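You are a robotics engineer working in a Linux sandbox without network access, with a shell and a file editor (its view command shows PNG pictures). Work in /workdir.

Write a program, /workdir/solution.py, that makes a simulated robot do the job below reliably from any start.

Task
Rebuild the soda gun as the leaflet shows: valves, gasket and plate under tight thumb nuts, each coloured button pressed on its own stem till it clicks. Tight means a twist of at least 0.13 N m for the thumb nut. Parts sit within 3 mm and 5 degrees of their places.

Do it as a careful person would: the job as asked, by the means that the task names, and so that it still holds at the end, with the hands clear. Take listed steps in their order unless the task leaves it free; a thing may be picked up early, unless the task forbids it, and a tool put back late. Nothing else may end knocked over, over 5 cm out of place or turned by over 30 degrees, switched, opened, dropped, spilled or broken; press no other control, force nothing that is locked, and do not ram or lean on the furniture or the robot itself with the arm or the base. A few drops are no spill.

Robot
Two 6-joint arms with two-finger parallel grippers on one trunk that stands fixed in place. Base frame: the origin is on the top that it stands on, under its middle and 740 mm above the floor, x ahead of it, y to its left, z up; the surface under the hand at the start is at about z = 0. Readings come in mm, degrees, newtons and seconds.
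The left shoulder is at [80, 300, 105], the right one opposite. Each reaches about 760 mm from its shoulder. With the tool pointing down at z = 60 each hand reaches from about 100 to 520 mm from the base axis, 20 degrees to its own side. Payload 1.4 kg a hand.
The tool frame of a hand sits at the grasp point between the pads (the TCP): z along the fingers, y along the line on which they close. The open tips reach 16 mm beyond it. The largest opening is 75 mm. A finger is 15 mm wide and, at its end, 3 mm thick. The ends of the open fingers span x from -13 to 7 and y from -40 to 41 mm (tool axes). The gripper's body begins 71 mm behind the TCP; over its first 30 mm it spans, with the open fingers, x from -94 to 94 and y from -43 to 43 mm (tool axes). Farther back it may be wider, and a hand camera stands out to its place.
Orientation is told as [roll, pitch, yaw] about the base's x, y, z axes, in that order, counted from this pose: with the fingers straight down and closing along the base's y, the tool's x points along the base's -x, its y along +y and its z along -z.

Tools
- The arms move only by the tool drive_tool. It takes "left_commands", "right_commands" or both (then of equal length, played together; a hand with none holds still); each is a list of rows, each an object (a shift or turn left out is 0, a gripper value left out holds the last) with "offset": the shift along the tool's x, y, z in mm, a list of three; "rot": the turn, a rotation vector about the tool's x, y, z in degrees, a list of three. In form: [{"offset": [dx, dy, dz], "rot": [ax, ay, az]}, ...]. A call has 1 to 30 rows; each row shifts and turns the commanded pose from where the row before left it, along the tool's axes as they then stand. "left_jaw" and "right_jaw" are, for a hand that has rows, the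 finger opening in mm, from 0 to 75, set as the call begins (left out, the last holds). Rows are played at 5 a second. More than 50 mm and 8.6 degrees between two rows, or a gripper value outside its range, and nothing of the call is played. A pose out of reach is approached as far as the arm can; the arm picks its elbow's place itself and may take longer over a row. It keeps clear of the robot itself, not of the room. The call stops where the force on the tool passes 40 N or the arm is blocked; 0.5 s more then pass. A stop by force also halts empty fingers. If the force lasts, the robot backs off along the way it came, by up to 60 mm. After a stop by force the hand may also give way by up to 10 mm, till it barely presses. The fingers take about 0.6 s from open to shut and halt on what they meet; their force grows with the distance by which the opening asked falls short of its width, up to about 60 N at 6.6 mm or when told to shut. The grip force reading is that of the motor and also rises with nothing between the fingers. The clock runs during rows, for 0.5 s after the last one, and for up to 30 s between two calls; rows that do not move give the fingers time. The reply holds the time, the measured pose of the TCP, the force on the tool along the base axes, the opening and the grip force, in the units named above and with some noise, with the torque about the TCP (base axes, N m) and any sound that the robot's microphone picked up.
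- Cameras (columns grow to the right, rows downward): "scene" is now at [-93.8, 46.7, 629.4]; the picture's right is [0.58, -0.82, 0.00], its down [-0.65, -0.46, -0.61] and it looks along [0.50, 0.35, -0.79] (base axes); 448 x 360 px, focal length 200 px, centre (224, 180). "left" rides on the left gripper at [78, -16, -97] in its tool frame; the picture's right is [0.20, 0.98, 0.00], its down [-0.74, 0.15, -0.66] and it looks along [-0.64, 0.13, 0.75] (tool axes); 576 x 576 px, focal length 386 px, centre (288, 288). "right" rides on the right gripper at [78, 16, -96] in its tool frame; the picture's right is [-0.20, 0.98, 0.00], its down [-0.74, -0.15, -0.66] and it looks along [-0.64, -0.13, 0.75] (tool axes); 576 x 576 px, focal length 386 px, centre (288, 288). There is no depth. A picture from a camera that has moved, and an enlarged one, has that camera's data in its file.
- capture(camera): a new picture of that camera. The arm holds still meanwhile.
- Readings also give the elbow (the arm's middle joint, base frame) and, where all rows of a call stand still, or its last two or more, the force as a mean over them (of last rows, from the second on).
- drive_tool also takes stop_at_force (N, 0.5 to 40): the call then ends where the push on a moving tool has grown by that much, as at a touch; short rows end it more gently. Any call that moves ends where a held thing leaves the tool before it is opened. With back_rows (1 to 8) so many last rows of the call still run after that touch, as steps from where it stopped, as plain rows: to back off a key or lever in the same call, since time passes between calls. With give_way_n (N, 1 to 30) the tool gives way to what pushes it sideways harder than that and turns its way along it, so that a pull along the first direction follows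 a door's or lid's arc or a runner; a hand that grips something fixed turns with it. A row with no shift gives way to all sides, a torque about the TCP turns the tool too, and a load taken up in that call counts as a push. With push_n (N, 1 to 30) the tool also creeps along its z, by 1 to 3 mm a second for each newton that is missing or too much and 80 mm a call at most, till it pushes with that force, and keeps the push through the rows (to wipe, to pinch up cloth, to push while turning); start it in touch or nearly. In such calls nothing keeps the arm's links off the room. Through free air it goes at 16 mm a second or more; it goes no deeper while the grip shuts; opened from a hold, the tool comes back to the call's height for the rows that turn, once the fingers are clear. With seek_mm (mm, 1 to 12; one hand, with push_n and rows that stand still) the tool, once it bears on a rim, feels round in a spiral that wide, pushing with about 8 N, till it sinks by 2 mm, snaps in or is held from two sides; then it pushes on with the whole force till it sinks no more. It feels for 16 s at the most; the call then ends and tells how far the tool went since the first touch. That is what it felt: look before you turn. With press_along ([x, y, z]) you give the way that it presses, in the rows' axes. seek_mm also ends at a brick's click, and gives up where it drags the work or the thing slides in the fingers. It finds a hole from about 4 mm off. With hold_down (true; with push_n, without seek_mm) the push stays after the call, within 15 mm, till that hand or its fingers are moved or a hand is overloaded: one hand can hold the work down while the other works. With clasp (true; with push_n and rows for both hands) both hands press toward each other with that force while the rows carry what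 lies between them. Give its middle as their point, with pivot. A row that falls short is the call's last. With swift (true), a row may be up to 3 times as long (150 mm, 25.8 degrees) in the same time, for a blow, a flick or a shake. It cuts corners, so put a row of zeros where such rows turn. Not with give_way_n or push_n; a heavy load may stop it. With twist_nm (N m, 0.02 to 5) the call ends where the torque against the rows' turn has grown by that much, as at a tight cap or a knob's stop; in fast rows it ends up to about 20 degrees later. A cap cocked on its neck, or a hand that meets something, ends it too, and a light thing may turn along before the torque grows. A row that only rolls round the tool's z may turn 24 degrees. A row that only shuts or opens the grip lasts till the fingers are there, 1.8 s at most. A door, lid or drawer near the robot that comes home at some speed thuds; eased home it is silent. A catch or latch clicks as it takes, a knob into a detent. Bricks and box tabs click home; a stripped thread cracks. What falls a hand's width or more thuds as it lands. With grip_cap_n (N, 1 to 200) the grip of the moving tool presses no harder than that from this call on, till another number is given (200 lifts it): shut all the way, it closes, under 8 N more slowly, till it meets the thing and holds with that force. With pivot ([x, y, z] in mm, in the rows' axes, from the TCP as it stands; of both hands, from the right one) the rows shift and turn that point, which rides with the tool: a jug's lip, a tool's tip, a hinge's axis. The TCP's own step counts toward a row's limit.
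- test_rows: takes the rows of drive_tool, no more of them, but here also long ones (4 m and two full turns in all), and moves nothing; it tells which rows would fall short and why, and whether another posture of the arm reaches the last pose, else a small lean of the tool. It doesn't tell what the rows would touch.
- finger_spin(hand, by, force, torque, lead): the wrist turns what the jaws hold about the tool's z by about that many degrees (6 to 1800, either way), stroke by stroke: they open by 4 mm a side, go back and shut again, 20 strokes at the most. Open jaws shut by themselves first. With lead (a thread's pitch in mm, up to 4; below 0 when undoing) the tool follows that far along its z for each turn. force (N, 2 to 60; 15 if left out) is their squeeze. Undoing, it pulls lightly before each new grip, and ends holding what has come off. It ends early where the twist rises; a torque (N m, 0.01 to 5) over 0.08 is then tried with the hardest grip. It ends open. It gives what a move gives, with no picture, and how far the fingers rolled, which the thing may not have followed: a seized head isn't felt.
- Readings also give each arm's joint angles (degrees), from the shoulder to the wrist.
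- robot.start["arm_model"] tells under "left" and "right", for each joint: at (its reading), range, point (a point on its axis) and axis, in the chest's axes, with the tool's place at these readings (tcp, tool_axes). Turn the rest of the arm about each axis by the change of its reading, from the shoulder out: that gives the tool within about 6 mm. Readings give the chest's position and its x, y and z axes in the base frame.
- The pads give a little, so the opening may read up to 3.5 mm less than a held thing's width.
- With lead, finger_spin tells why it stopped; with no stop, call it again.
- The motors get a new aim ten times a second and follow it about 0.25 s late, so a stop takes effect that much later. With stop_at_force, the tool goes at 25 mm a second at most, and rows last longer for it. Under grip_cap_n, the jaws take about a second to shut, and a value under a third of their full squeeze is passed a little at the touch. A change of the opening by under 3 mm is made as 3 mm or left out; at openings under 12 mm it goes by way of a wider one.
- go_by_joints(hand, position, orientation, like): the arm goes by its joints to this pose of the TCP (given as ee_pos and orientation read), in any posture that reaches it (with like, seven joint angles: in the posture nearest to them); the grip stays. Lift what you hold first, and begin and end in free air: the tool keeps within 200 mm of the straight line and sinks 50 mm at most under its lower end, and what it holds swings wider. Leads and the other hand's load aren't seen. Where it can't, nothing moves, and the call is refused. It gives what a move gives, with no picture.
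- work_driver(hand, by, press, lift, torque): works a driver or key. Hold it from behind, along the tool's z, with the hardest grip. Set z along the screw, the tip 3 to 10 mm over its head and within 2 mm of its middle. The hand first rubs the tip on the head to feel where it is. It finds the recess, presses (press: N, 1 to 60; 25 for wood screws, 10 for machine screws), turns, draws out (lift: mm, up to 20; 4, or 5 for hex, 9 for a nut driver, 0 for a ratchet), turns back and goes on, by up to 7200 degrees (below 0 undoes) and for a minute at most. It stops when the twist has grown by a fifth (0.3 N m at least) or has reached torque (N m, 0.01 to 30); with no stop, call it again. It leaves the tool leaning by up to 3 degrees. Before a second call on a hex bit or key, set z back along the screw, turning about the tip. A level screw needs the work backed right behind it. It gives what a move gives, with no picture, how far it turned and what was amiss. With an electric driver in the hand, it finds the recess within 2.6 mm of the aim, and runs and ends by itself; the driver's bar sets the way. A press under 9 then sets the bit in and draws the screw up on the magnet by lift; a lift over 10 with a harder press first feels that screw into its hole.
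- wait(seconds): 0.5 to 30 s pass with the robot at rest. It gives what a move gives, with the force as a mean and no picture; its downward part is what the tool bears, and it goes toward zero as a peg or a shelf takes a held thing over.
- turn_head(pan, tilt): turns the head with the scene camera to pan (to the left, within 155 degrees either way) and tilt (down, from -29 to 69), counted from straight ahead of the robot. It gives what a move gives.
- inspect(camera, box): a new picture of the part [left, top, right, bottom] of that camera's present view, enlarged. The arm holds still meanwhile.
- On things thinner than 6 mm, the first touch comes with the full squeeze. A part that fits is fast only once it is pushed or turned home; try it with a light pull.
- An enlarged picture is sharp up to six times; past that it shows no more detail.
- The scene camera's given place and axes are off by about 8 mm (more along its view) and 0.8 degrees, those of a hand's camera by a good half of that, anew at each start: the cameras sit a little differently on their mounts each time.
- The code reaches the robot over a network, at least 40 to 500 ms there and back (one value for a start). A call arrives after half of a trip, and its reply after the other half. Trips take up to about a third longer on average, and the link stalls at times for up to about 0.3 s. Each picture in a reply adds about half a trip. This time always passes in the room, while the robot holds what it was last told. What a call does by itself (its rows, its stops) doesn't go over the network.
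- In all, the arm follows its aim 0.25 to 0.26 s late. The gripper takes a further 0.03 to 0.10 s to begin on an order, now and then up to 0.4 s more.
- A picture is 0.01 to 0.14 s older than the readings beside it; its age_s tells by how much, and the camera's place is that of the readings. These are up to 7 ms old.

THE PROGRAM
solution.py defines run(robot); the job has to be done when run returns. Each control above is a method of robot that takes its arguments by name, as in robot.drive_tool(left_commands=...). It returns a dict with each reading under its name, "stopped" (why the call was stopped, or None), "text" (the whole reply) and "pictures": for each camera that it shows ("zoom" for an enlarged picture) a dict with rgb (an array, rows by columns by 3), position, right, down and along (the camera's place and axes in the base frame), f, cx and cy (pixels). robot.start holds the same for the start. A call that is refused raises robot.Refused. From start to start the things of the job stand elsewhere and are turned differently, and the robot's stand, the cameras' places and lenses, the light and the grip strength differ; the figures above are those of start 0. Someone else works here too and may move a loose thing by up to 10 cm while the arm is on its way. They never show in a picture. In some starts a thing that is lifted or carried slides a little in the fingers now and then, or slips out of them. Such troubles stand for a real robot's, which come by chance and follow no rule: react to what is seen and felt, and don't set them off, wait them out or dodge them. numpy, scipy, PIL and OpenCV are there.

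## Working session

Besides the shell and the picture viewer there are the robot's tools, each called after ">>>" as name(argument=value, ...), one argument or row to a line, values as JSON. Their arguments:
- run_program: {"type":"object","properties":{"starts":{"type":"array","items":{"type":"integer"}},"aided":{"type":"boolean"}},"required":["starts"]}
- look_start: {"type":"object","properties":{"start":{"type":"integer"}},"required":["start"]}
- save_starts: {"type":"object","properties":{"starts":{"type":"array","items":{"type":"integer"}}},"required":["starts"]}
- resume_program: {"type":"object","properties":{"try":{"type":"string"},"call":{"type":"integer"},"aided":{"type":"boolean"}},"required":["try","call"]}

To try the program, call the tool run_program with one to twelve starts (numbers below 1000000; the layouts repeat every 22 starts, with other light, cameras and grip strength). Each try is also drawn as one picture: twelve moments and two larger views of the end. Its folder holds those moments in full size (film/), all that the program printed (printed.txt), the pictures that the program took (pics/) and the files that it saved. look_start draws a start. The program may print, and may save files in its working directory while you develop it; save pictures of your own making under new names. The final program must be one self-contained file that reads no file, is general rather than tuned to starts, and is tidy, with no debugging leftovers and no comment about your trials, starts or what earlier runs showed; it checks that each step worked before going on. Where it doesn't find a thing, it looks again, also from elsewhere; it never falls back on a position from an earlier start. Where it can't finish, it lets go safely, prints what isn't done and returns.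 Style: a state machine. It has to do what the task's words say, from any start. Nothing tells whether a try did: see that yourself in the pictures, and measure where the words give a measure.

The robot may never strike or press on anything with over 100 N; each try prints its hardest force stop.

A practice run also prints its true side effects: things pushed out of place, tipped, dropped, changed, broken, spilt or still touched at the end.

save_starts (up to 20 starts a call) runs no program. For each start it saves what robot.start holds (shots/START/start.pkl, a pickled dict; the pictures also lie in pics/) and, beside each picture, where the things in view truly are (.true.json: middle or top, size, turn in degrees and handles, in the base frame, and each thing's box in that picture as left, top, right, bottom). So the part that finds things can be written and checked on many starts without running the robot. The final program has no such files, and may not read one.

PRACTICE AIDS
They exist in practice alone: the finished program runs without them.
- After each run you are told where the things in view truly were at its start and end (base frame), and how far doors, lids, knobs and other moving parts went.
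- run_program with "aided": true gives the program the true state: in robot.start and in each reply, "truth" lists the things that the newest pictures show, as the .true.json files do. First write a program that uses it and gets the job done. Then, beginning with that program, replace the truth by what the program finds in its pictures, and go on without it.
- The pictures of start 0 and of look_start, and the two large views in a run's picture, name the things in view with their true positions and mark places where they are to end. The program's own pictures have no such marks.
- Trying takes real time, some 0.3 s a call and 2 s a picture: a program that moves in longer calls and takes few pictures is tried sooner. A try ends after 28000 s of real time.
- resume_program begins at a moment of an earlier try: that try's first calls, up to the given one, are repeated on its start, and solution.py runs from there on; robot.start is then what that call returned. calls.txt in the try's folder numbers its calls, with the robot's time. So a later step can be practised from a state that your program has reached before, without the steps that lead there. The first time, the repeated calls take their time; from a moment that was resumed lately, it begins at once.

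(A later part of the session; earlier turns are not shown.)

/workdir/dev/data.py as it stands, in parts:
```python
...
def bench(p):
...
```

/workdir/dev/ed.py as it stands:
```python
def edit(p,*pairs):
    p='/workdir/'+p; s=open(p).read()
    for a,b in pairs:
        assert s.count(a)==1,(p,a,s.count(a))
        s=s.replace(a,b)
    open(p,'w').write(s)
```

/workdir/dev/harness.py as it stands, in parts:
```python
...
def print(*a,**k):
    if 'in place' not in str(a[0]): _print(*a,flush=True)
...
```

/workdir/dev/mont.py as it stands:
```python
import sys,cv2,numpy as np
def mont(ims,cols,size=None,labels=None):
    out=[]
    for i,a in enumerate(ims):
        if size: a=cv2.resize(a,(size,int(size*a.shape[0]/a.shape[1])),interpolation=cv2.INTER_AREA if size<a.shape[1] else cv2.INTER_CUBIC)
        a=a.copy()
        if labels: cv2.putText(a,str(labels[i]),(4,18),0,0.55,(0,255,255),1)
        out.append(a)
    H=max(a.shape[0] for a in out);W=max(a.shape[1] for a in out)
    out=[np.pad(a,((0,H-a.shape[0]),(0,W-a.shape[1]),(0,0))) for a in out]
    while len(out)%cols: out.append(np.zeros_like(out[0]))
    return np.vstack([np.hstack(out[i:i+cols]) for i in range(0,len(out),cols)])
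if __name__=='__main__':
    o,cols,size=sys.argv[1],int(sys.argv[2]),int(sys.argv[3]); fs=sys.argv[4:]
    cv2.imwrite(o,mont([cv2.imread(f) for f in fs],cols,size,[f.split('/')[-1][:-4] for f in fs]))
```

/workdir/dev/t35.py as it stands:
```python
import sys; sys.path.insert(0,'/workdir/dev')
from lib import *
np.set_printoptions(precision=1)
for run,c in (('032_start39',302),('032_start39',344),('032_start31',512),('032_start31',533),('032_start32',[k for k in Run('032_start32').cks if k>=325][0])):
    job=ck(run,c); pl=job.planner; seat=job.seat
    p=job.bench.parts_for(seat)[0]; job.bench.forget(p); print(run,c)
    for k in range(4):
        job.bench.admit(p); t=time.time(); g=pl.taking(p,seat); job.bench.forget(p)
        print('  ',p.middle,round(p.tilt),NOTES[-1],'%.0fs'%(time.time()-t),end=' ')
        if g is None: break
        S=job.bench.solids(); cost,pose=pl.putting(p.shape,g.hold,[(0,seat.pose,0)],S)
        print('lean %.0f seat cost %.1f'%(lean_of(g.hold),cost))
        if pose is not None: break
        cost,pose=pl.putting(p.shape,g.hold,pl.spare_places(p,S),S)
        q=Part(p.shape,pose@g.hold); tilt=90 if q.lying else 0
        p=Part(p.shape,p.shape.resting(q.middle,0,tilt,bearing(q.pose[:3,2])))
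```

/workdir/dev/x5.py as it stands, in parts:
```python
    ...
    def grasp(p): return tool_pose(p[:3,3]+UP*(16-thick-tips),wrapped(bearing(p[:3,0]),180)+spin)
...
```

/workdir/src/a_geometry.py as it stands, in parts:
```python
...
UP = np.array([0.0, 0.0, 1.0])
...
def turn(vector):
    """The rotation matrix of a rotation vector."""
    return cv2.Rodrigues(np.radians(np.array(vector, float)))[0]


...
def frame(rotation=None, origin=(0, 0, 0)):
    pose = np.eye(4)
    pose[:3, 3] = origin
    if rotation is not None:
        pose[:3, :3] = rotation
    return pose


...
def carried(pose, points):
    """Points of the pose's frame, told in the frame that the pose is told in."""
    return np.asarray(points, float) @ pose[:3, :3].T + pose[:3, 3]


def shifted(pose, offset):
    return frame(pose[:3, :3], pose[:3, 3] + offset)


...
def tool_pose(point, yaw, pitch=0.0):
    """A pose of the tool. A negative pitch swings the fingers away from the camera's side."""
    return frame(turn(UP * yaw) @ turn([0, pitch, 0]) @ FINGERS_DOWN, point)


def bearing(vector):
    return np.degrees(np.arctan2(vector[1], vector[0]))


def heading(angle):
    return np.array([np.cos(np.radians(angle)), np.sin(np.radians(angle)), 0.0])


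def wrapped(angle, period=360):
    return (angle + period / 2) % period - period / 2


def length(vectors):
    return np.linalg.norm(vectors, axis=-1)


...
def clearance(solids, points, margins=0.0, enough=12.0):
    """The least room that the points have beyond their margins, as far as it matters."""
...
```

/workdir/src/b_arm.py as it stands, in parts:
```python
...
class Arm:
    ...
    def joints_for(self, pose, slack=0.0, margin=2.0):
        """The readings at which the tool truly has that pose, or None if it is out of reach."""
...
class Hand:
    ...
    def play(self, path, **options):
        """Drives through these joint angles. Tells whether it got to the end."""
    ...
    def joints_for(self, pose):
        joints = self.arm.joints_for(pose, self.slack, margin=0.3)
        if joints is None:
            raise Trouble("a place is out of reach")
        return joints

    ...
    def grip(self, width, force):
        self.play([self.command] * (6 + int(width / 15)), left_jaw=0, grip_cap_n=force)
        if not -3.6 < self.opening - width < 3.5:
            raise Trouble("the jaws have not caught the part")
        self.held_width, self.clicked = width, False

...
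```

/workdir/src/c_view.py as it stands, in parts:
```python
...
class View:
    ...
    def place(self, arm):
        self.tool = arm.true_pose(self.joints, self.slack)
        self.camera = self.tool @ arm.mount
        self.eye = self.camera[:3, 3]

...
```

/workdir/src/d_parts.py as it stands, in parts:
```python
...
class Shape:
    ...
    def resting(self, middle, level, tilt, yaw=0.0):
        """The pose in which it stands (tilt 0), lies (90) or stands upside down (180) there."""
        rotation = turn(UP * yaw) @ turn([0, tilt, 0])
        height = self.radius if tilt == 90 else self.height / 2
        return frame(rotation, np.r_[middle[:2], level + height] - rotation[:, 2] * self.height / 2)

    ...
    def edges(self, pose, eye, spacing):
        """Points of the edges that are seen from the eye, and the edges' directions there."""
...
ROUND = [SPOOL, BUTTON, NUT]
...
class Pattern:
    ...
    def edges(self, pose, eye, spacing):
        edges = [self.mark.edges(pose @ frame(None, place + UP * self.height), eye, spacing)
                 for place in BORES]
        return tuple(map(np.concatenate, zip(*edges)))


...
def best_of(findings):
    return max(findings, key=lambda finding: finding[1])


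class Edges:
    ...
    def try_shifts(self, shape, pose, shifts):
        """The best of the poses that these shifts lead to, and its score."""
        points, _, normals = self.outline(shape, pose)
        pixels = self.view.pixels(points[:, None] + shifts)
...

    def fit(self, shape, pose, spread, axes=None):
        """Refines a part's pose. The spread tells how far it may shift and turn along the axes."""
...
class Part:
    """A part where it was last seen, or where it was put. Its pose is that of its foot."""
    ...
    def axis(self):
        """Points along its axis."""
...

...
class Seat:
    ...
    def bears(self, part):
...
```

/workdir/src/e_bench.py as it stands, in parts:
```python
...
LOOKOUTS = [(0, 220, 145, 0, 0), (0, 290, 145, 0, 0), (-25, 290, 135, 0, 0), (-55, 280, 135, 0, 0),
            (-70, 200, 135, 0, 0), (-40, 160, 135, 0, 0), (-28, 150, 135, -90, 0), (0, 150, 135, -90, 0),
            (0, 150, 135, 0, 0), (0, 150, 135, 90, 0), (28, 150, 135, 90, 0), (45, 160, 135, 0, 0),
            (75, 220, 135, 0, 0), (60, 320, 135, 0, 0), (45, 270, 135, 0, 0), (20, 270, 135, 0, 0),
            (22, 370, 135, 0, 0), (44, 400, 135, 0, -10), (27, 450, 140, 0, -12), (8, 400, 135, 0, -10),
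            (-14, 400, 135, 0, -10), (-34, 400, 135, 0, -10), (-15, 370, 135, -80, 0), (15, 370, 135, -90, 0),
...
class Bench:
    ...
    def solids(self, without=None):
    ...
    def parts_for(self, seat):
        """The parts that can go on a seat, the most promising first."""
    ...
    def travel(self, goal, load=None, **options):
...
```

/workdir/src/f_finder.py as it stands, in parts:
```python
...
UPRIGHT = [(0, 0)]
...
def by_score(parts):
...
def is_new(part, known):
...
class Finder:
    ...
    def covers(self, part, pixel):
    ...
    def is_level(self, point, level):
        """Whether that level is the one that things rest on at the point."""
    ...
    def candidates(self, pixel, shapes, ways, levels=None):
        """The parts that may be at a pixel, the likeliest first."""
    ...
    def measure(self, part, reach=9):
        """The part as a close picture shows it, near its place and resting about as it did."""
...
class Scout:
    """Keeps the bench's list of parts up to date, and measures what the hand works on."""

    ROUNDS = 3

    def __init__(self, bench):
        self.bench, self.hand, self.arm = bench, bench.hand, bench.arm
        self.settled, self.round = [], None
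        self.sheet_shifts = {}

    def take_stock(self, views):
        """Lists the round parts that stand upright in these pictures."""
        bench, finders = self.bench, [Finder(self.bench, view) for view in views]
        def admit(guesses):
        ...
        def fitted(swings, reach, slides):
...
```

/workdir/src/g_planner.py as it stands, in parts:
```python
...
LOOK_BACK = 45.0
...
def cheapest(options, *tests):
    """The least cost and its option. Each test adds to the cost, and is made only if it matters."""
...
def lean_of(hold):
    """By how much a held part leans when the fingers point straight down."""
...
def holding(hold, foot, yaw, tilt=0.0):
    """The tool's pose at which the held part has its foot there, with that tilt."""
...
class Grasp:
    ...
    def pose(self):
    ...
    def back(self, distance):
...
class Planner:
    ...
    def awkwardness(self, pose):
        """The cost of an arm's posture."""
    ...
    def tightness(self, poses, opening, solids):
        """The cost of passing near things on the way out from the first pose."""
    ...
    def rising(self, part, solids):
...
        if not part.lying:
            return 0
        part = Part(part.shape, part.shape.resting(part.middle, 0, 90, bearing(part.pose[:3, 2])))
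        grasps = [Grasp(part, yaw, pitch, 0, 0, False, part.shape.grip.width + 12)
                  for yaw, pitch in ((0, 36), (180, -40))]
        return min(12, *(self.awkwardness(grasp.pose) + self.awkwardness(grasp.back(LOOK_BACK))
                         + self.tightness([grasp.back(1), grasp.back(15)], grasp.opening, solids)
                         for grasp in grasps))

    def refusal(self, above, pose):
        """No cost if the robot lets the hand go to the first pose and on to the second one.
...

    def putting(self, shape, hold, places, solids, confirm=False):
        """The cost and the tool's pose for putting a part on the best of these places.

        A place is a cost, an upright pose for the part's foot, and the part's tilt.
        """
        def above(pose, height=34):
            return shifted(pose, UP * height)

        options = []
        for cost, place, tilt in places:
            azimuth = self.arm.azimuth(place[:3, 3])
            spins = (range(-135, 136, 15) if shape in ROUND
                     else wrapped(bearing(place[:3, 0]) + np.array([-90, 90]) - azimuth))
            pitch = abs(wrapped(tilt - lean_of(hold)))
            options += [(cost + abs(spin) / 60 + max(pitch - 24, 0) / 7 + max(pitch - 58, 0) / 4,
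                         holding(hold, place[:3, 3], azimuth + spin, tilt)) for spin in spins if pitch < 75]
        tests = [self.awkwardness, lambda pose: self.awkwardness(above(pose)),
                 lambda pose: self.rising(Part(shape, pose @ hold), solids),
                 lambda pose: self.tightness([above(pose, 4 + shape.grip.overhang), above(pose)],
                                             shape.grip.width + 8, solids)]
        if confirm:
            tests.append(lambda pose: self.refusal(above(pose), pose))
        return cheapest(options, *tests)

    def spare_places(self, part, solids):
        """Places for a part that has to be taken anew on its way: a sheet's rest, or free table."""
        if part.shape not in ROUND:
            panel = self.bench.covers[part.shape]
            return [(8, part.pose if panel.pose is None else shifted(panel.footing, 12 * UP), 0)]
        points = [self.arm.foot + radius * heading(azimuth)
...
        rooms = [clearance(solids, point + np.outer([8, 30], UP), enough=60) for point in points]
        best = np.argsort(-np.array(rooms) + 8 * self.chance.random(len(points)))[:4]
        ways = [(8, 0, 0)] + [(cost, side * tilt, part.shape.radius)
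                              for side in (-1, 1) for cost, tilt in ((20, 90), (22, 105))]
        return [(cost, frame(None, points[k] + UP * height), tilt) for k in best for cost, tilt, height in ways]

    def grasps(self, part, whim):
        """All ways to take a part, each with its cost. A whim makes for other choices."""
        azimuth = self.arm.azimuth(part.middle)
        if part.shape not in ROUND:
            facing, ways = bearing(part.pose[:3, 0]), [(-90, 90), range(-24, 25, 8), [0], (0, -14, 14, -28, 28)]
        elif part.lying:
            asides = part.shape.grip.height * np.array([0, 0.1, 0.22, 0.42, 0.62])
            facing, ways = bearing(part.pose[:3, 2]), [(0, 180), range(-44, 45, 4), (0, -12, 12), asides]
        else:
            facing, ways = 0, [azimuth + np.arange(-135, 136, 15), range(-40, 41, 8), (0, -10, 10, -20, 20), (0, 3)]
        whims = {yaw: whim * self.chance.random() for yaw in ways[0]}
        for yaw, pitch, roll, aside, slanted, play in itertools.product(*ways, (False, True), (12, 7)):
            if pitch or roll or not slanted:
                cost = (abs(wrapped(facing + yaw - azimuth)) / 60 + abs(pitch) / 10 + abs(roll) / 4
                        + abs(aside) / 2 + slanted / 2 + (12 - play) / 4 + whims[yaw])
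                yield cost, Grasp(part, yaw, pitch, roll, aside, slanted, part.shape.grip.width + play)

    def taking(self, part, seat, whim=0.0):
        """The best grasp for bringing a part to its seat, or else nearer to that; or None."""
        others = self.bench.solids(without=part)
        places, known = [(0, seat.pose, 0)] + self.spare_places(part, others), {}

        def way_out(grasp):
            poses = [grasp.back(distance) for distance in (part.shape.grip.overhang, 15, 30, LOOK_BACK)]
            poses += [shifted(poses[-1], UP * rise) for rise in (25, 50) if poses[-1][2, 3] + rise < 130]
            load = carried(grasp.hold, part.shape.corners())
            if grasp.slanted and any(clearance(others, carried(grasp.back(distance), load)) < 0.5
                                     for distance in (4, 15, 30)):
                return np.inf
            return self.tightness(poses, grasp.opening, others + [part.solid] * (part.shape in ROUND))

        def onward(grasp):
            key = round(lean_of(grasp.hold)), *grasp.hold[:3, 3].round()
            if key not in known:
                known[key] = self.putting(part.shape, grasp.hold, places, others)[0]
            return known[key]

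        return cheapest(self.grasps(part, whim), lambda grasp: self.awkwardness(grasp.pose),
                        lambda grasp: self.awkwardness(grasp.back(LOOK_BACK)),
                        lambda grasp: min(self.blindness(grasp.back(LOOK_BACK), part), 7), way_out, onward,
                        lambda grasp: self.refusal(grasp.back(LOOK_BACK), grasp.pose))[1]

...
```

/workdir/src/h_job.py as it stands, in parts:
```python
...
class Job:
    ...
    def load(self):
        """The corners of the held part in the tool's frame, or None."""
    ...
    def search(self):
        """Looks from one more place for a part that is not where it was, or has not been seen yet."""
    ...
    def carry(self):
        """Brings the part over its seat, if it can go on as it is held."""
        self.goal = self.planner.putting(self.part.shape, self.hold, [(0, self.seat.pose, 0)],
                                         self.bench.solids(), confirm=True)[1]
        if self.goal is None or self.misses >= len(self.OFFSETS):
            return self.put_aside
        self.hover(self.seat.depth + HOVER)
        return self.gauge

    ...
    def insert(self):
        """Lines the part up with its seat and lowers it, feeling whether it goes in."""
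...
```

```bash
kill -- -$(cat /tmp/bash_jobs.1000/eb77eb71e3a4/pid); cd /workdir/dev; cat > /tmp/e3.py <<'E'
from ed import edit
s=open('/workdir/src/g_planner.py').read()
a=s.index("    def putting(self"); b=s.index("    def grasps(self")
s=s[:a]+'''    def putting(self, shape, hold, places, solids, confirm=False):
        """The cost and the tool's pose for putting a part on the best of these places.

        A place is a cost, the point for the part's foot, the hand's yaw and the part's tilt.
        """
        def above(pose, height=34):
            return shifted(pose, UP * height)

        options = []
        for cost, foot, yaw, tilt in places:
            pitch = abs(wrapped(tilt - lean_of(hold)))
            if pitch < 75:
                cost += abs(wrapped(yaw - self.arm.azimuth(foot))) / 60
                options.append((cost + max(pitch - 24, 0) / 7 + max(pitch - 58, 0) / 4,
                                holding(hold, foot, yaw, tilt)))
        tests = [self.awkwardness, lambda pose: self.awkwardness(above(pose)),
                 lambda pose: self.tightness([above(pose, 4 + shape.grip.overhang), above(pose)],
                                             shape.grip.width + 8, solids)]
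        if confirm:
            tests.append(lambda pose: self.refusal(above(pose), pose))
        return cheapest(options, *tests)

    def places_on(self, shape, pose, cost=0):
        """The places, one for each yaw of the hand, at which a part stands in that pose."""
        yaws = (self.arm.azimuth(pose[:3, 3]) + np.arange(-135, 136, 15) if shape in ROUND
                else bearing(pose[:3, 0]) + np.array([-90, 90]))
        return [(cost, pose[:3, 3], yaw, 0) for yaw in yaws]

    def spare_places(self, part, solids):
        """Places for a part that has to be taken anew on its way: a sheet's rest, or free table."""
        shape = part.shape
        if shape not in ROUND:
            panel = self.bench.covers[shape]
            return self.places_on(shape, part.pose if panel.pose is None else shifted(panel.footing, 12 * UP), 8)
        points = np.array([self.arm.foot + radius * heading(azimuth)
                           for radius in range(170, 321, 30) for azimuth in range(-70, 71, 7)])
        rooms = [clearance(solids, point + np.outer([8, 30], UP), enough=60) for point in points]
        points = points[np.argsort(8 * self.chance.random(len(points)) - rooms)]
        places = [place for point in points[:4] for place in self.places_on(shape, frame(None, point), 8)]
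        if part.tilt > 45:
            beds = [frame(turn(UP * (self.arm.azimuth(point) + spin)) @ turn([0, 90, 0]), point + UP * shape.radius)
                    for point in points[:8] for spin in (-115, -90, -65, 65, 90, 115)]
            costs = [self.rising(Part(shape, bed), solids) for bed in beds]
            places += [(costs[k] + cost, beds[k][:3, 3], bearing(beds[k][:3, 2] * side), side * tilt)
                       for k in np.argsort(costs)[:10] for side in (-1, 1) for cost, tilt in ((17, 90), (19, 105))]
        return places

'''+s[b:]
open('/workdir/src/g_planner.py','w').write(s)
edit('src/g_planner.py',
('''        """The cost of taking a part that is laid down there at such a slant that it can be stood up."""
        if not part.lying:
            return 0
        part = Part(part.shape, part.shape.resting(part.middle, 0, 90, bearing(part.pose[:3, 2])))
''','''        """The cost of taking a lying part at such a slant that the hand can stand it up."""
'''),
("places, known = [(0, seat.pose, 0)] + self.spare_places(part, others), {}","places, known = self.places_on(part.shape, seat.pose) + self.spare_places(part, others), {}"))
edit('src/h_job.py',
('''        self.goal = self.planner.putting(self.part.shape, self.hold, [(0, self.seat.pose, 0)],
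                                         self.bench.solids(), confirm=True)[1]
''','''        places = self.planner.places_on(self.part.shape, self.seat.pose)
        self.goal = self.planner.putting(self.part.shape, self.hold, places, self.bench.solids(), confirm=True)[1]
'''))
E
PYTHONPATH=. python3 /tmp/e3.py; cd ..; sed -i 's/\[(0,seat.pose,0)\]/pl.places_on(p.shape,seat.pose)/' dev/t35.py; OMP_NUM_THREADS=1 timeout 560 python3 dev/t35.py; grep -ho "lean -\?[4-7][0-9]\.[0-9]->[^]]*\] INSERT:[0-9]* \[rim@[^]]*\]\] \S* \S* \S* \S*" runs/0[23]*/trace.txt | cut -c1-120 | tail -30
```

```text
032_start39 302
   [371.6 230.8   4.8] 90 grasp y13 p0 r12 a19 o19 13s
lean 90 seat cost inf
   [187.9 602.2   4.8] 90 grasp y-62 p32 r0 a0 o19 16s
lean 58 seat cost 5.1
032_start39 344
   [237.6 656.5   4.8] 90 grasp y-0 p0 r0 a0 o19 11s
lean 90 seat cost inf
   [135.8 557.3   4.8] 90 grasp y61 p32 r0 a0 o19 14s
lean 58 seat cost 5.1
032_start31 512
   [244.5  91.2  10. ] 180 grasp y0 p-40 r0 a0 o32 63s
lean -140 seat cost inf
   [170.3 102.7  10. ] 90 grasp y-67 p-44 r0 a0 o32 32s
lean -46 seat cost 4.6
032_start31 533
   [142.8 470.6  10. ] 90 grasp y-1 p0 r0 a0 o32 13s
lean -90 seat cost inf
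   [167.9  68.   10. ] 90 grasp y-113 p36 r0 a0 o32 26s
lean 54 seat cost 4.3
032_start32 325
   [114.9 401.1   4.8] 90 grasp y-20 p32 r0 a0 o19 8s
lean 58 seat cost 4.9
lean -43.4->-44.2] INSERT:597 [rim@598 0.00 [0. 0. 0.]] ** the thumb nut
lean -44.2->-44.2] INSERT:610 [rim@611 0.00 [0. 0. 0.]] ** the thumb nut
lean -43.5->-42.0] INSERT:632 [rim@633 0.00 [0. 0. 0.]] [down [-0.4 -0. 
lean 57.7->60.5] INSERT:340 [rim@341 1.13 [-1.1 -0.4 -0.4]] [down [ 2.8 -0.9
```

```bash
cd /workdir; cat > dev/final.sh <<'E'
#!/bin/bash
cd /workdir; for f in src/[a-y]_*.py; do sed -e :a -e '/^\n*$/{$d;N;ba' -e '}' $f; echo; echo; done | sed -e :a -e '/^\n*$/{$d;N;ba' -e '}' > ${1:-solution.py}
python3 -m py_compile ${1:-solution.py} && rm -rf __pycache__ out/__pycache__
E
chmod +x dev/final.sh; dev/final.sh out/final.py; cat > dev/lint.py <<'E'
import ast,re,sys,collections,builtins
s=open('/workdir/out/final.py').read(); t=ast.parse(s)
words=collections.Counter(re.findall(r'[A-Za-z_]\w*',s))
loads=collections.Counter()
for n in ast.walk(t):
    if isinstance(n,ast.Name) and isinstance(n.ctx,ast.Load): loads[n.id]+=1
    if isinstance(n,ast.Attribute) and isinstance(n.ctx,ast.Load): loads[n.attr]+=1
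for n in ast.walk(t):
    if isinstance(n,(ast.FunctionDef,ast.ClassDef)) and not loads[n.name] and not n.name.startswith('__'): print('unused def',n.name,n.lineno)
    if isinstance(n,ast.Name) and isinstance(n.ctx,ast.Store) and not loads[n.id] and n.id!='_': print('unused name',n.id,n.lineno)
    if isinstance(n,ast.Attribute) and isinstance(n.ctx,ast.Store) and not loads[n.attr]: print('unused attr',n.attr,n.lineno)
    if isinstance(n,(ast.Import,ast.ImportFrom)):
        for a in n.names:
            if not loads[a.asname or a.name]: print('unused import',a.name)
    if isinstance(n,ast.FunctionDef):
        L={m.id for m in ast.walk(n) if isinstance(m,ast.Name) and isinstance(m.ctx,ast.Load)}
        for a in n.args.args:
            if a.arg not in L and a.arg!='self': print('unused arg',n.name,a.arg)
        for m in ast.walk(n):
            if isinstance(m,ast.Name) and isinstance(m.ctx,ast.Store) and m.id not in L and m.id!='_': print('unused local',n.name,m.id)
defined={n.name for n in ast.walk(t) if isinstance(n,(ast.FunctionDef,ast.ClassDef))}|{n.id for n in ast.walk(t) if isinstance(n,ast.Name) and isinstance(n.ctx,ast.Store)}|{a.arg for n in ast.walk(t) if isinstance(n,ast.arguments) for a in n.args+n.kwonlyargs+[x for x in (n.vararg,n.kwarg) if x]}|{a.asname or a.name for n in ast.walk(t) if isinstance(n,(ast.Import,ast.ImportFrom)) for a in n.names}|{n.name for n in ast.walk(t) if isinstance(n,ast.ExceptHandler)}|set(dir(builtins))
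for n in ast.walk(t):
    if isinstance(n,ast.Name) and n.id not in defined: print('undefined',n.id,n.lineno)
L=s.split('\n'); print(len(L),'lines; >100:',sum(len(l)>100 for l in L),'>110:',sum(len(l)>110 for l in L),'max',max(map(len,L)))
E
python3 dev/lint.py
```

```text
2141 lines; >100: 85 >110: 21 max 116
```

```bash
cd /workdir; ls shots | tr '\n' ' '; ls out | tr '\n' ' '; ls pics | head; python3 - <<'E'
import json,glob
f=sorted(glob.glob('/workdir/shots/5/*.true.json')+glob.glob('/workdir/shots/5/pics/*.true.json'))
print(f)
print(json.dumps(json.load(open(f[0])))[:1500])
E
awk 'length>110{print FILENAME": "FNR": "$0}' src/*.py
```

```text
0 1 10 11 12 13 14 15 16 17 18 19 2 3 4 5 6 7 8 9 T.pkl V.pkl a.png b.png c.pkl cal_0.pkl cal_2.pkl cal_4.pkl cal_8.pkl final.py g0.txt g1.txt gauges.pkl leaf.png lefts.png r.pkl scenes.png ['/workdir/shots/5/pics/000_left.true.json', '/workdir/shots/5/pics/000_right.true.json', '/workdir/shots/5/pics/000_scene.true.json']
{"time_s": 0.0, "things": [{"name": "valve spool", "centre": [232.0, 482.0, 19.0], "size": [10.0, 10.0, 37.0], "yaw": -26.0, "tilt": 0, "foot_top_z": [0.0, 37.0], "box": [0, 182, 10, 204]}, {"name": "valve spool", "centre": [318.0, 580.0, 19.0], "size": [10.0, 10.0, 37.0], "yaw": 152.0, "tilt": 0, "foot_top_z": [0.0, 37.0], "box": [167, 315, 190, 362]}, {"name": "valve spool", "centre": [444.0, 608.0, 19.0], "size": [10.0, 10.0, 37.0], "yaw": 9.0, "tilt": 0, "foot_top_z": [0.0, 37.0], "box": [203, 414, 218, 456]}, {"name": "gun gasket", "centre": [453.0, 337.0, 13.0], "size": [178.0, 57.0, 2.0], "yaw": -85.0, "tilt": 0, "foot_top_z": [12.0, 15.0]}, {"name": "button plate", "centre": [470.0, 127.0, 14.0], "size": [178.0, 57.0, 4.0], "yaw": -96.0, "tilt": 0, "foot_top_z": [12.0, 16.0]}, {"name": "green button",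 "centre": [365.0, 606.0, 7.0], "size": [15.0, 15.0, 14.0], "yaw": 117.0, "tilt": 0, "foot_top_z": [0.0, 14.0], "box": [204, 357, 225, 382]}, {"name": "bar torch", "centre": [398.0, -389.0, 54.0], "size": [50.0, 33.0, 108.0], "yaw": -30.0, "tilt": 0, "foot_top_z": [0.0, 108.0]}, {"name": "snuffer lid", "centre": [475.0, -245.0, 35.0], "size": [51.0, 51.0, 70.0], "yaw": -90.0, "tilt": 0, "foot_top_z": [0.0, 70.0]}, {"name": "serving slate", "centre": [360.0, -225.0, 9.0], "size": [180.0, 105.0, 18.0], "yaw": -90.0, "tilt": 0, "foot_top_z": [0.0, 18.0]}, {"name": "brass chimney", "centre": [255.0, -255.0, 14.0], "size": [38.0, 38.0, 28.0], "yaw": -90.0, "tilt": 0, "foot_top
src/b_arm.py: 249:             if length(made_up) > 15 or not self.play([self.command + self.joints_for(goal) - self.joints] * 2):
src/e_bench.py: 34: BUTTON_BORES = {"white": 3, "yellow": 2, "green": 1, "brown": 0, "purple": 7, "orange": 6, "blue": 5, "red": 4}
src/e_bench.py: 175:         return sorted(parts, key=lambda part: (not seat.bears(part), part.attempts, part.tilt > 20, -part.score))
src/f_finder.py: 20:         self.solids = self.supports + bench.fixtures + [part.solid for part in bench.parts if bench.fitted(part)]
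src/f_finder.py: 59:         return part if self.is_level(part.middle, level) and clearance(self.solids, part.axis[2:]) > 2 else None
src/f_finder.py: 161:                 admit(part for part in finder.candidates(pixel, ROUND, UPRIGHT, [0, 3])[:2] if part.score > 0.62)
src/f_finder.py: 193:         parts = by_score([finder.measure(part) for part in guesses] + [finder.measure(part, 2) for part in sockets])
src/f_finder.py: 216:         places += sorted(LOOKOUTS, key=lambda place: length(self.arm.foot + heading(place[0]) * place[1] - point))
src/f_finder.py: 217:         return [(number, (azimuth, radius, height, np.clip(spin + 25 * number * (-1) ** number, -105, 105), pitch))
src/f_finder.py: 240:             if guess.score > 0.55 - 0.08 * number and is_new(guess, self.settled) and not bench.parts_for(seat):
src/f_finder.py: 257:             return edges.fit(shape, best_of(edges.try_shifts(shape, p, shifts) for p in poses)[0], spread, axes)
src/g_planner.py: 62:             pose = (tool_pose(carried(part.pose, UP * (part.shape.grip.height - along)), yaw + self.yaw, self.pitch)
src/g_planner.py: 168:             return self.places_on(shape, part.pose if panel.pose is None else shifted(panel.footing, 12 * UP), 8)
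src/g_planner.py: 175:             beds = [frame(turn(UP * (self.arm.azimuth(point) + spin)) @ turn([0, 90, 0]), point + UP * shape.radius)
src/g_planner.py: 179:                        for k in np.argsort(costs)[:10] for side in (-1, 1) for cost, tilt in ((17, 90), (19, 105))]
src/g_planner.py: 186:             facing, ways = bearing(part.pose[:3, 0]), [(-90, 90), range(-24, 25, 8), [0], (0, -14, 14, -28, 28)]
src/g_planner.py: 191:             facing, ways = 0, [azimuth + np.arange(-135, 136, 15), range(-40, 41, 8), (0, -10, 10, -20, 20), (0, 3)]
src/h_job.py: 107:         if length((hand.pose - grasp.back(LOOK_BACK))[:3, 3]) > 20 or hand.pose[:3, 0] @ grasp.pose[:3, 0] < 0.97:
src/h_job.py: 123:         self.goal = self.planner.putting(self.part.shape, self.hold, places, self.bench.solids(), confirm=True)[1]
src/h_job.py: 201:                 bench.travel(tool_pose(place * [1, 1, 0] + 125 * UP, bench.arm.azimuth(place) + spin), left_jaw=60)
src/h_job.py: 284:         left = [seat.kind for seat in self.bench.seats if not seat.done] if self.bench.seats else ["everything"]
```

```bash
cd /workdir; cat > dev/t37.py <<'E'
import sys; sys.path.insert(0,'/workdir/dev')
from lib import *
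ims=[];labs=[]
for s in (0,3,7,12,15,19):
    im=cv2.imread('shots/%d/pics/000_scene.png'%s); J=json.load(open('shots/%d/pics/000_scene.true.json'%s))
    b=[t['box'] for t in J['things'] if t['name']=='soda gun leaflet'][0]; print(s,b,[k for k in J if k!='things'])
    ims.append(cv2.resize(im[max(b[1],0):b[3],b[0]:b[2]],(400,400),interpolation=cv2.INTER_CUBIC)); labs.append(str(s))
cv2.imwrite('out/a.png',mont(ims,3,None,labs))
E
python3 dev/t37.py
```

```text
0 [225, 66, 345, 172] ['time_s']
3 [194, 37, 318, 151] ['time_s']
7 [167, 83, 261, 170] ['time_s']
12 [224, 25, 349, 139] ['time_s']Traceback (most recent call last):
  File "/workdir/dev/t37.py", line 6, in <module>
    b=[t['box'] for t in J['things'] if t['name']=='soda gun leaflet'][0]; print(s,b,[k for k in J if k!='things'])
      ~~~~~~~~~~~~~~~~~~~~~~~~~~~~~~~~~~~~~~~~~~~~~~~~~~~~~~~~~~~~~~~~^^^
IndexError: list index out of range
```

View /workdir/out/leaf.png

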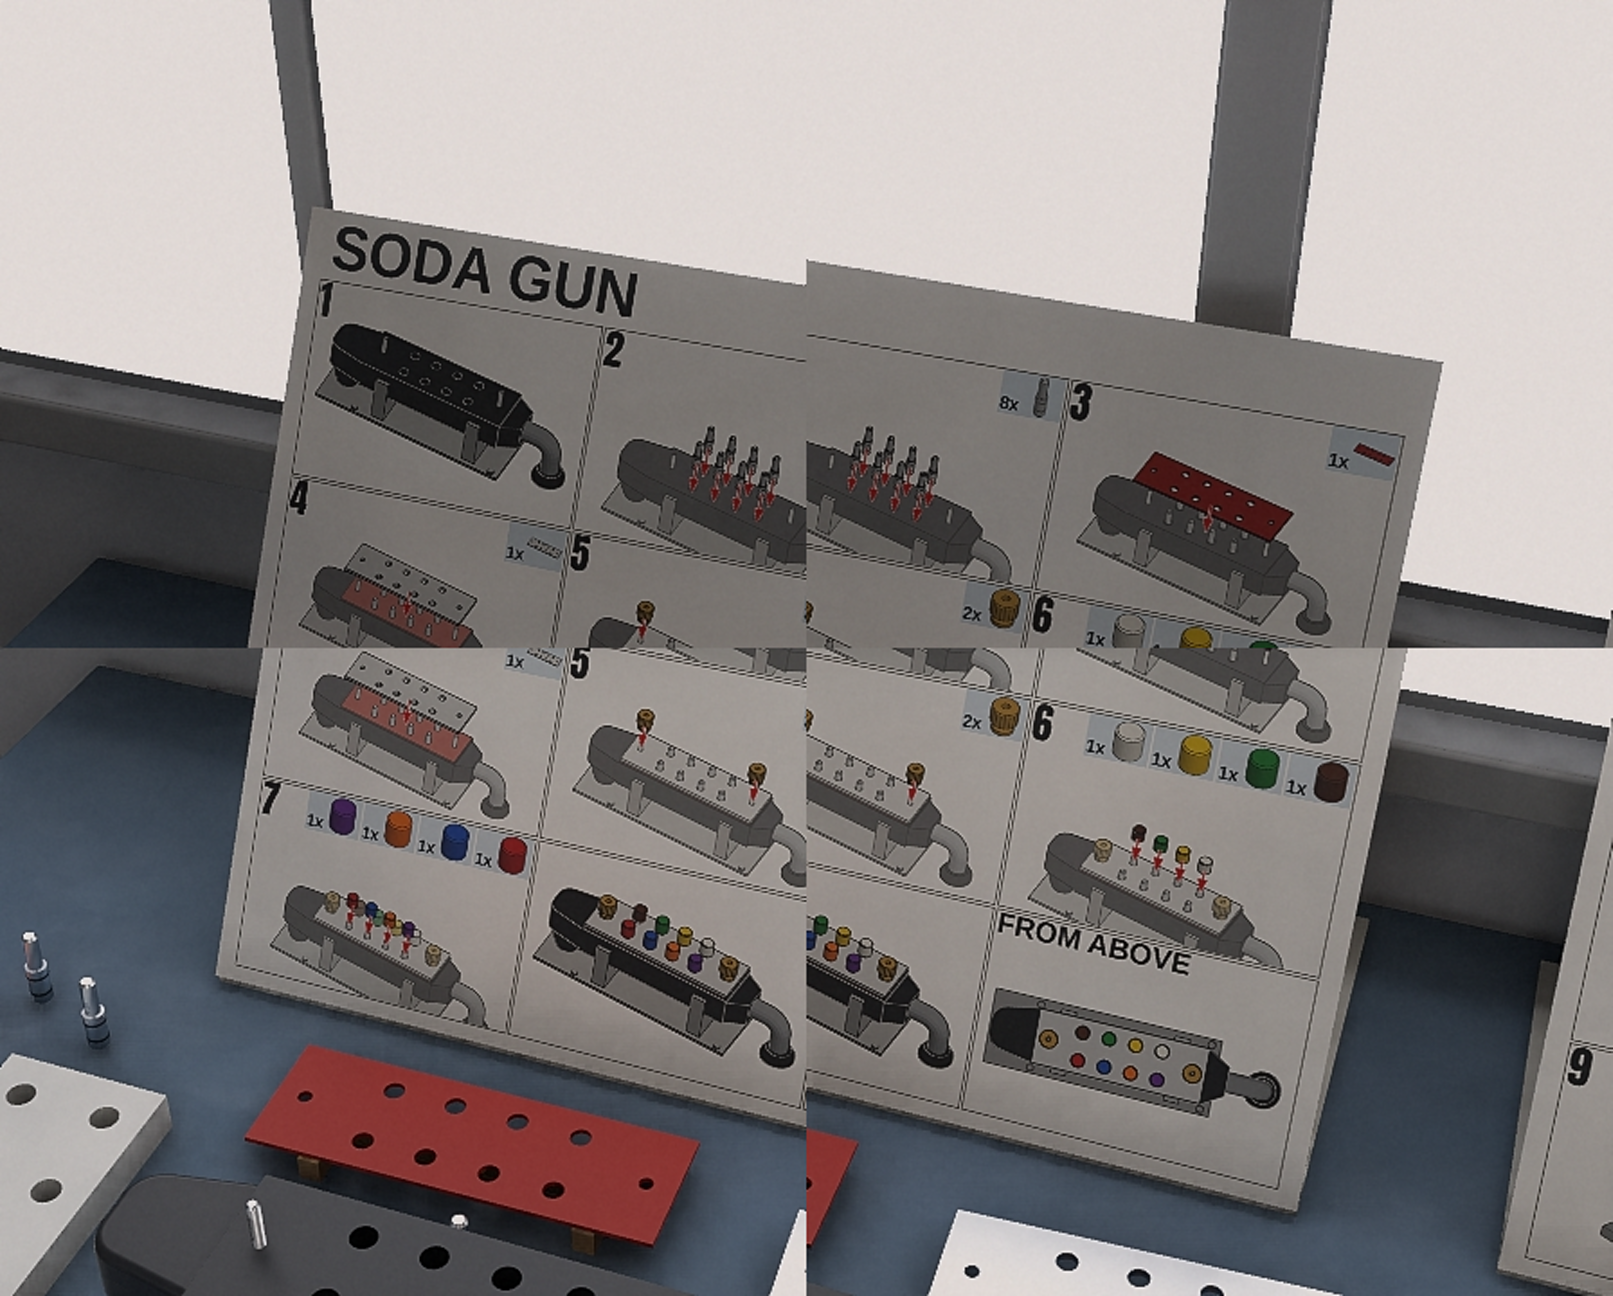

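```bash
cd /workdir; cat > dev/t37.py <<'E'
import sys; sys.path.insert(0,'/workdir/dev')
from lib import *
ims=[];labs=[]
for s in range(20):
    im=cv2.imread('shots/%d/pics/000_scene.png'%s); J=json.load(open('shots/%d/pics/000_scene.true.json'%s))
    b=[t.get('box') for t in J['things'] if t['name']=='soda gun leaflet']
    if not b or not b[0]: continue
    b=b[0]; c=im[max(b[1],0):b[3],b[0]:b[2]].astype(float); c=np.clip(c*200/np.percentile(c,60),0,255).astype(np.uint8)
    ims.append(cv2.resize(c,(380,340),interpolation=cv2.INTER_CUBIC)); labs.append(str(s))
print(labs)
cv2.imwrite('out/a.png',mont(ims[:12],4,None,labs[:12]))
E
python3 dev/t37.py
```

```text
['0', '1', '2', '3', '4', '7', '8', '9', '10', '11', '12', '13', '14', '17', '18']
```

View /workdir/out/a.png

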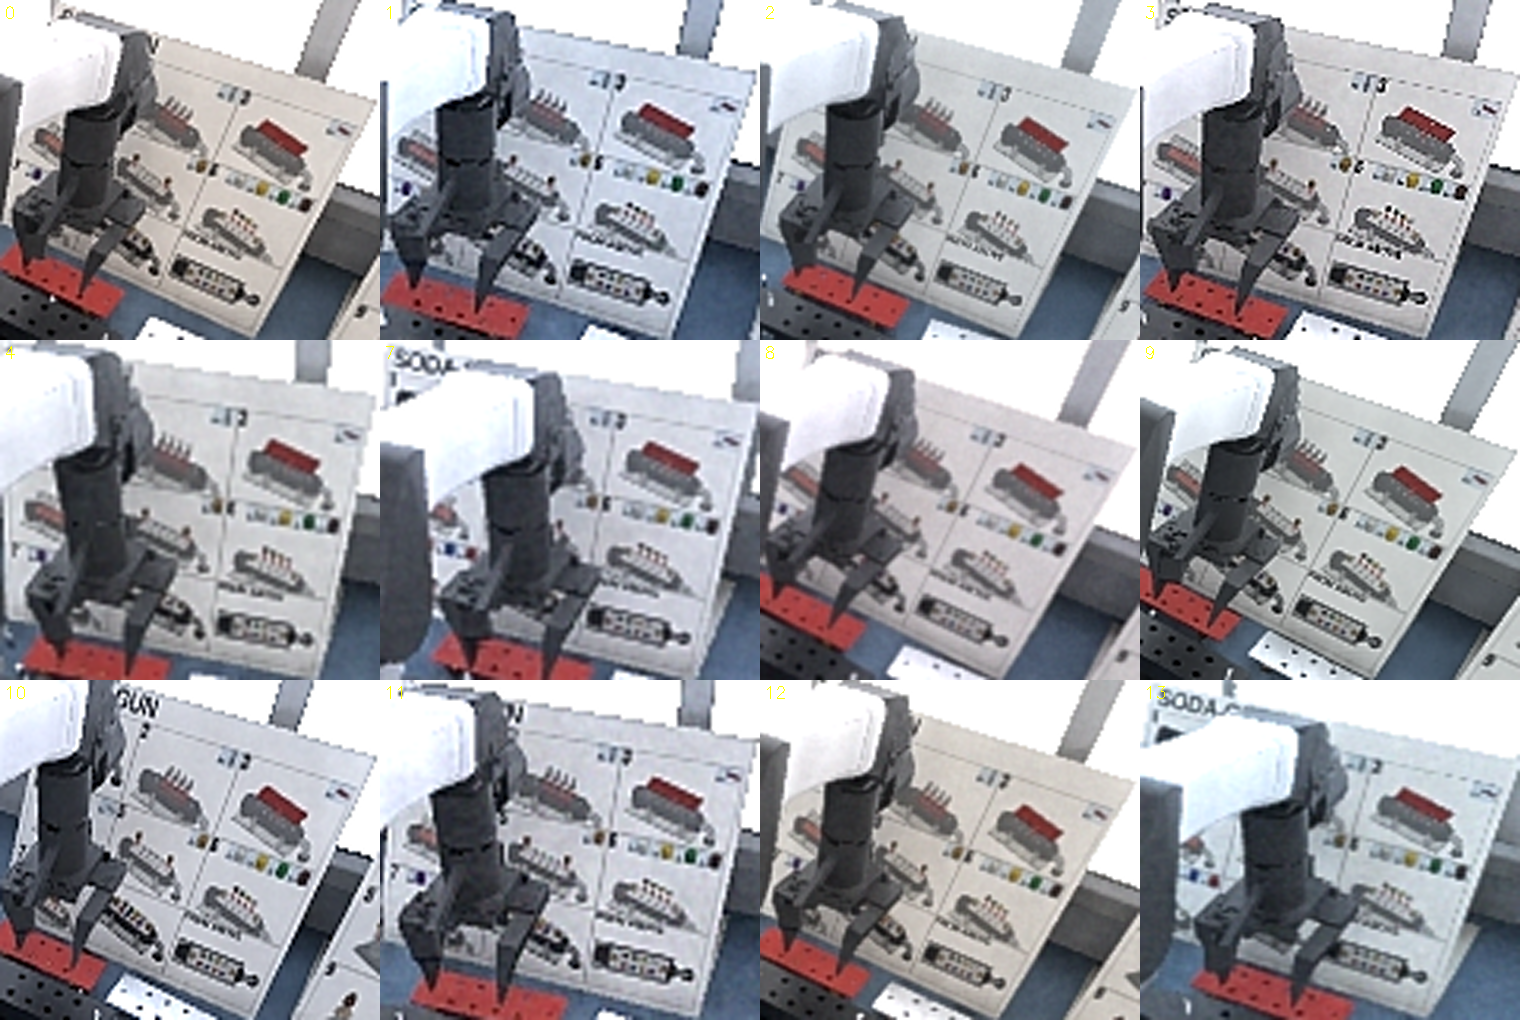

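```bash
cd /workdir/dev; cat > /tmp/e4.py <<'E'
from ed import edit
edit('src/b_arm.py',
("""            if length(made_up) > 15 or not self.play([self.command + self.joints_for(goal) - self.joints] * 2):
""","""            command = self.command + self.joints_for(goal) - self.joints
            if length(made_up) > 15 or not self.play([command] * 2):
"""))
edit('src/e_bench.py',
('''"brown": 0, "purple": 7,''','''"brown": 0,
                "purple": 7,'''),
("""        return sorted(parts, key=lambda part: (not seat.bears(part), part.attempts, part.tilt > 20, -part.score))
""","""        return sorted(parts, key=lambda part: (
            not seat.bears(part), part.attempts, part.tilt > 20, -part.score))
"""))
edit('src/f_finder.py',
("""        self.solids = self.supports + bench.fixtures + [part.solid for part in bench.parts if bench.fitted(part)]
""","""        self.solids = self.supports + bench.fixtures + [part.solid for part in filter(bench.fitted, bench.parts)]
""".replace("self.solids = self.supports + bench.fixtures + [part.solid for part in filter(bench.fitted, bench.parts)]","fitted = [part.solid for part in bench.parts if bench.fitted(part)]\n        self.solids = self.supports + bench.fixtures + fitted")),
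("""        return part if self.is_level(part.middle, level) and clearance(self.solids, part.axis[2:]) > 2 else None
""","""        rests = self.is_level(part.middle, level) and clearance(self.solids, part.axis[2:]) > 2
        return part if rests else None
"""),
("""                admit(part for part in finder.candidates(pixel, ROUND, UPRIGHT, [0, 3])[:2] if part.score > 0.62)
""","""                guesses = finder.candidates(pixel, ROUND, UPRIGHT, [0, 3])[:2]
                admit(part for part in guesses if part.score > 0.62)
"""),
("""        parts = by_score([finder.measure(part) for part in guesses] + [finder.measure(part, 2) for part in sockets])
""","""        parts = by_score([finder.measure(part) for part in guesses]
                         + [finder.measure(part, 2) for part in sockets])
"""),
("""        places += sorted(LOOKOUTS, key=lambda place: length(self.arm.foot + heading(place[0]) * place[1] - point))
        return [(number, (azimuth, radius, height, np.clip(spin + 25 * number * (-1) ** number, -105, 105), pitch))
                for number in range(self.ROUNDS) for azimuth, radius, height, spin, pitch in places]
""","""        places += sorted(LOOKOUTS, key=lambda at: length(self.arm.foot + heading(at[0]) * at[1] - point))
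        return [(number, (*place, np.clip(spin + swerve, -105, 105), pitch))
                for number, swerve in enumerate(self.SWERVES) for *place, spin, pitch in places]
"""),
("""    ROUNDS = 3
""","""    # By how much the hand is turned at the lookouts, in each round of a search.
    SWERVES = (0, -25, 50)
"""),
("""            if guess.score > 0.55 - 0.08 * number and is_new(guess, self.settled) and not bench.parts_for(seat):
""","""            likely = guess.score > 0.55 - 0.08 * number and is_new(guess, self.settled)
            if likely and not bench.parts_for(seat):
"""),
("""            return edges.fit(shape, best_of(edges.try_shifts(shape, p, shifts) for p in poses)[0], spread, axes)
""","""            start = best_of(edges.try_shifts(shape, swung, shifts) for swung in poses)[0]
            return edges.fit(shape, start, spread, axes)
"""))
edit('src/g_planner.py',
("""            pose = (tool_pose(carried(part.pose, UP * (part.shape.grip.height - along)), yaw + self.yaw, self.pitch)
                    @ frame(turn([self.roll, 0, 0])) @ frame(None, [along - self.aside, 0, -8]))
""","""            point = carried(part.pose, UP * (part.shape.grip.height - along))
            pose = (tool_pose(point, yaw + self.yaw, self.pitch) @ frame(turn([self.roll, 0, 0]))
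                    @ frame(None, [along - self.aside, 0, -8]))
"""),
("""            return self.places_on(shape, part.pose if panel.pose is None else shifted(panel.footing, 12 * UP), 8)
""","""            rest = part.pose if panel.pose is None else shifted(panel.footing, 12 * UP)
            return self.places_on(shape, rest, 8)
"""),
("""            beds = [frame(turn(UP * (self.arm.azimuth(point) + spin)) @ turn([0, 90, 0]), point + UP * shape.radius)
""","""            beds = [shape.resting(point, 0, 90, self.arm.azimuth(point) + spin)
"""),
("""                       for k in np.argsort(costs)[:10] for side in (-1, 1) for cost, tilt in ((17, 90), (19, 105))]
""","""                       for k in np.argsort(costs)[:10]
                       for side in (-1, 1) for cost, tilt in ((17, 90), (19, 105))]
"""),
("""            facing, ways = bearing(part.pose[:3, 0]), [(-90, 90), range(-24, 25, 8), [0], (0, -14, 14, -28, 28)]
""","""            facing = bearing(part.pose[:3, 0])
            ways = [(-90, 90), range(-24, 25, 8), [0], (0, -14, 14, -28, 28)]
"""),
("""            asides = part.shape.grip.height * np.array([0, 0.1, 0.22, 0.42, 0.62])
            facing, ways = bearing(part.pose[:3, 2]), [(0, 180), range(-44, 45, 4), (0, -12, 12), asides]
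""","""            facing = bearing(part.pose[:3, 2])
            asides = part.shape.grip.height * np.array([0, 0.1, 0.22, 0.42, 0.62])
            ways = [(0, 180), range(-44, 45, 4), (0, -12, 12), asides]
"""),
("""            facing, ways = 0, [azimuth + np.arange(-135, 136, 15), range(-40, 41, 8), (0, -10, 10, -20, 20), (0, 3)]
""","""            facing = 0
            ways = [azimuth + np.arange(-135, 136, 15), range(-40, 41, 8), (0, -10, 10, -20, 20), (0, 3)]
"""))
edit('src/h_job.py',
("""        if length((hand.pose - grasp.back(LOOK_BACK))[:3, 3]) > 20 or hand.pose[:3, 0] @ grasp.pose[:3, 0] < 0.97:
            self.bench.travel(grasp.back(LOOK_BACK))
        self.way_out = grasp.back(LOOK_BACK)
""","""        above = grasp.back(LOOK_BACK)
        if length((hand.pose - above)[:3, 3]) > 20 or hand.pose[:3, 0] @ above[:3, 0] < 0.97:
            self.bench.travel(above)
        self.way_out = above
"""),
("""        places = self.planner.places_on(self.part.shape, self.seat.pose)
        self.goal = self.planner.putting(self.part.shape, self.hold, places, self.bench.solids(), confirm=True)[1]
""","""        shape, solids = self.part.shape, self.bench.solids()
        places = self.planner.places_on(shape, self.seat.pose)
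        self.goal = self.planner.putting(shape, self.hold, places, solids, confirm=True)[1]
"""),
("""                bench.travel(tool_pose(place * [1, 1, 0] + 125 * UP, bench.arm.azimuth(place) + spin), left_jaw=60)
""","""                yaw = bench.arm.azimuth(place) + spin
                bench.travel(tool_pose(place * [1, 1, 0] + 125 * UP, yaw), left_jaw=60)
"""),
("""        left = [seat.kind for seat in self.bench.seats if not seat.done] if self.bench.seats else ["everything"]
""","""        seats = self.bench.seats
        left = [seat.kind for seat in seats if not seat.done] if seats else ["everything"]
"""))
E
PYTHONPATH=. python3 /tmp/e4.py; cd ..; dev/final.sh out/final.py; python3 dev/lint.py; OMP_NUM_THREADS=1 timeout 500 python3 dev/t35.py; dev/build.sh
```

```text
2161 lines; >100: 65 >110: 0 max 110
032_start39 302
   [371.6 230.8   4.8] 90 grasp y13 p0 r12 a19 o19 10s
lean 90 seat cost inf
   [169.4 600.6   4.8] 90 grasp y65 p32 r0 a0 o19 13s
lean 58 seat cost 5.1
032_start39 344
   [237.6 656.5   4.8] 90 grasp y-0 p0 r0 a0 o19 10s
lean 90 seat cost inf
   [169.4 600.6   4.8] 90 grasp y115 p32 r0 a0 o19 20s
lean 58 seat cost 5.1
032_start31 512
   [244.5  91.2  10. ] 180 grasp y0 p-40 r0 a0 o32 40s
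lean -140 seat cost inf
   [150.5 121.5  10. ] 90 grasp y115 p36 r0 a0 o32 19s
lean 54 seat cost 4.3
032_start31 533
   [142.8 470.6  10. ] 90 grasp y-1 p0 r0 a0 o32 11s
lean -90 seat cost inf
   [224.9 258.9  10. ] 90 grasp y-115 p32 r0 a0 o32 29s
lean 58 seat cost 4.9
032_start32 325
   [114.9 401.1   4.8] 90 grasp y-20 p32 r0 a0 o19 7s
lean 58 seat cost 4.9
```

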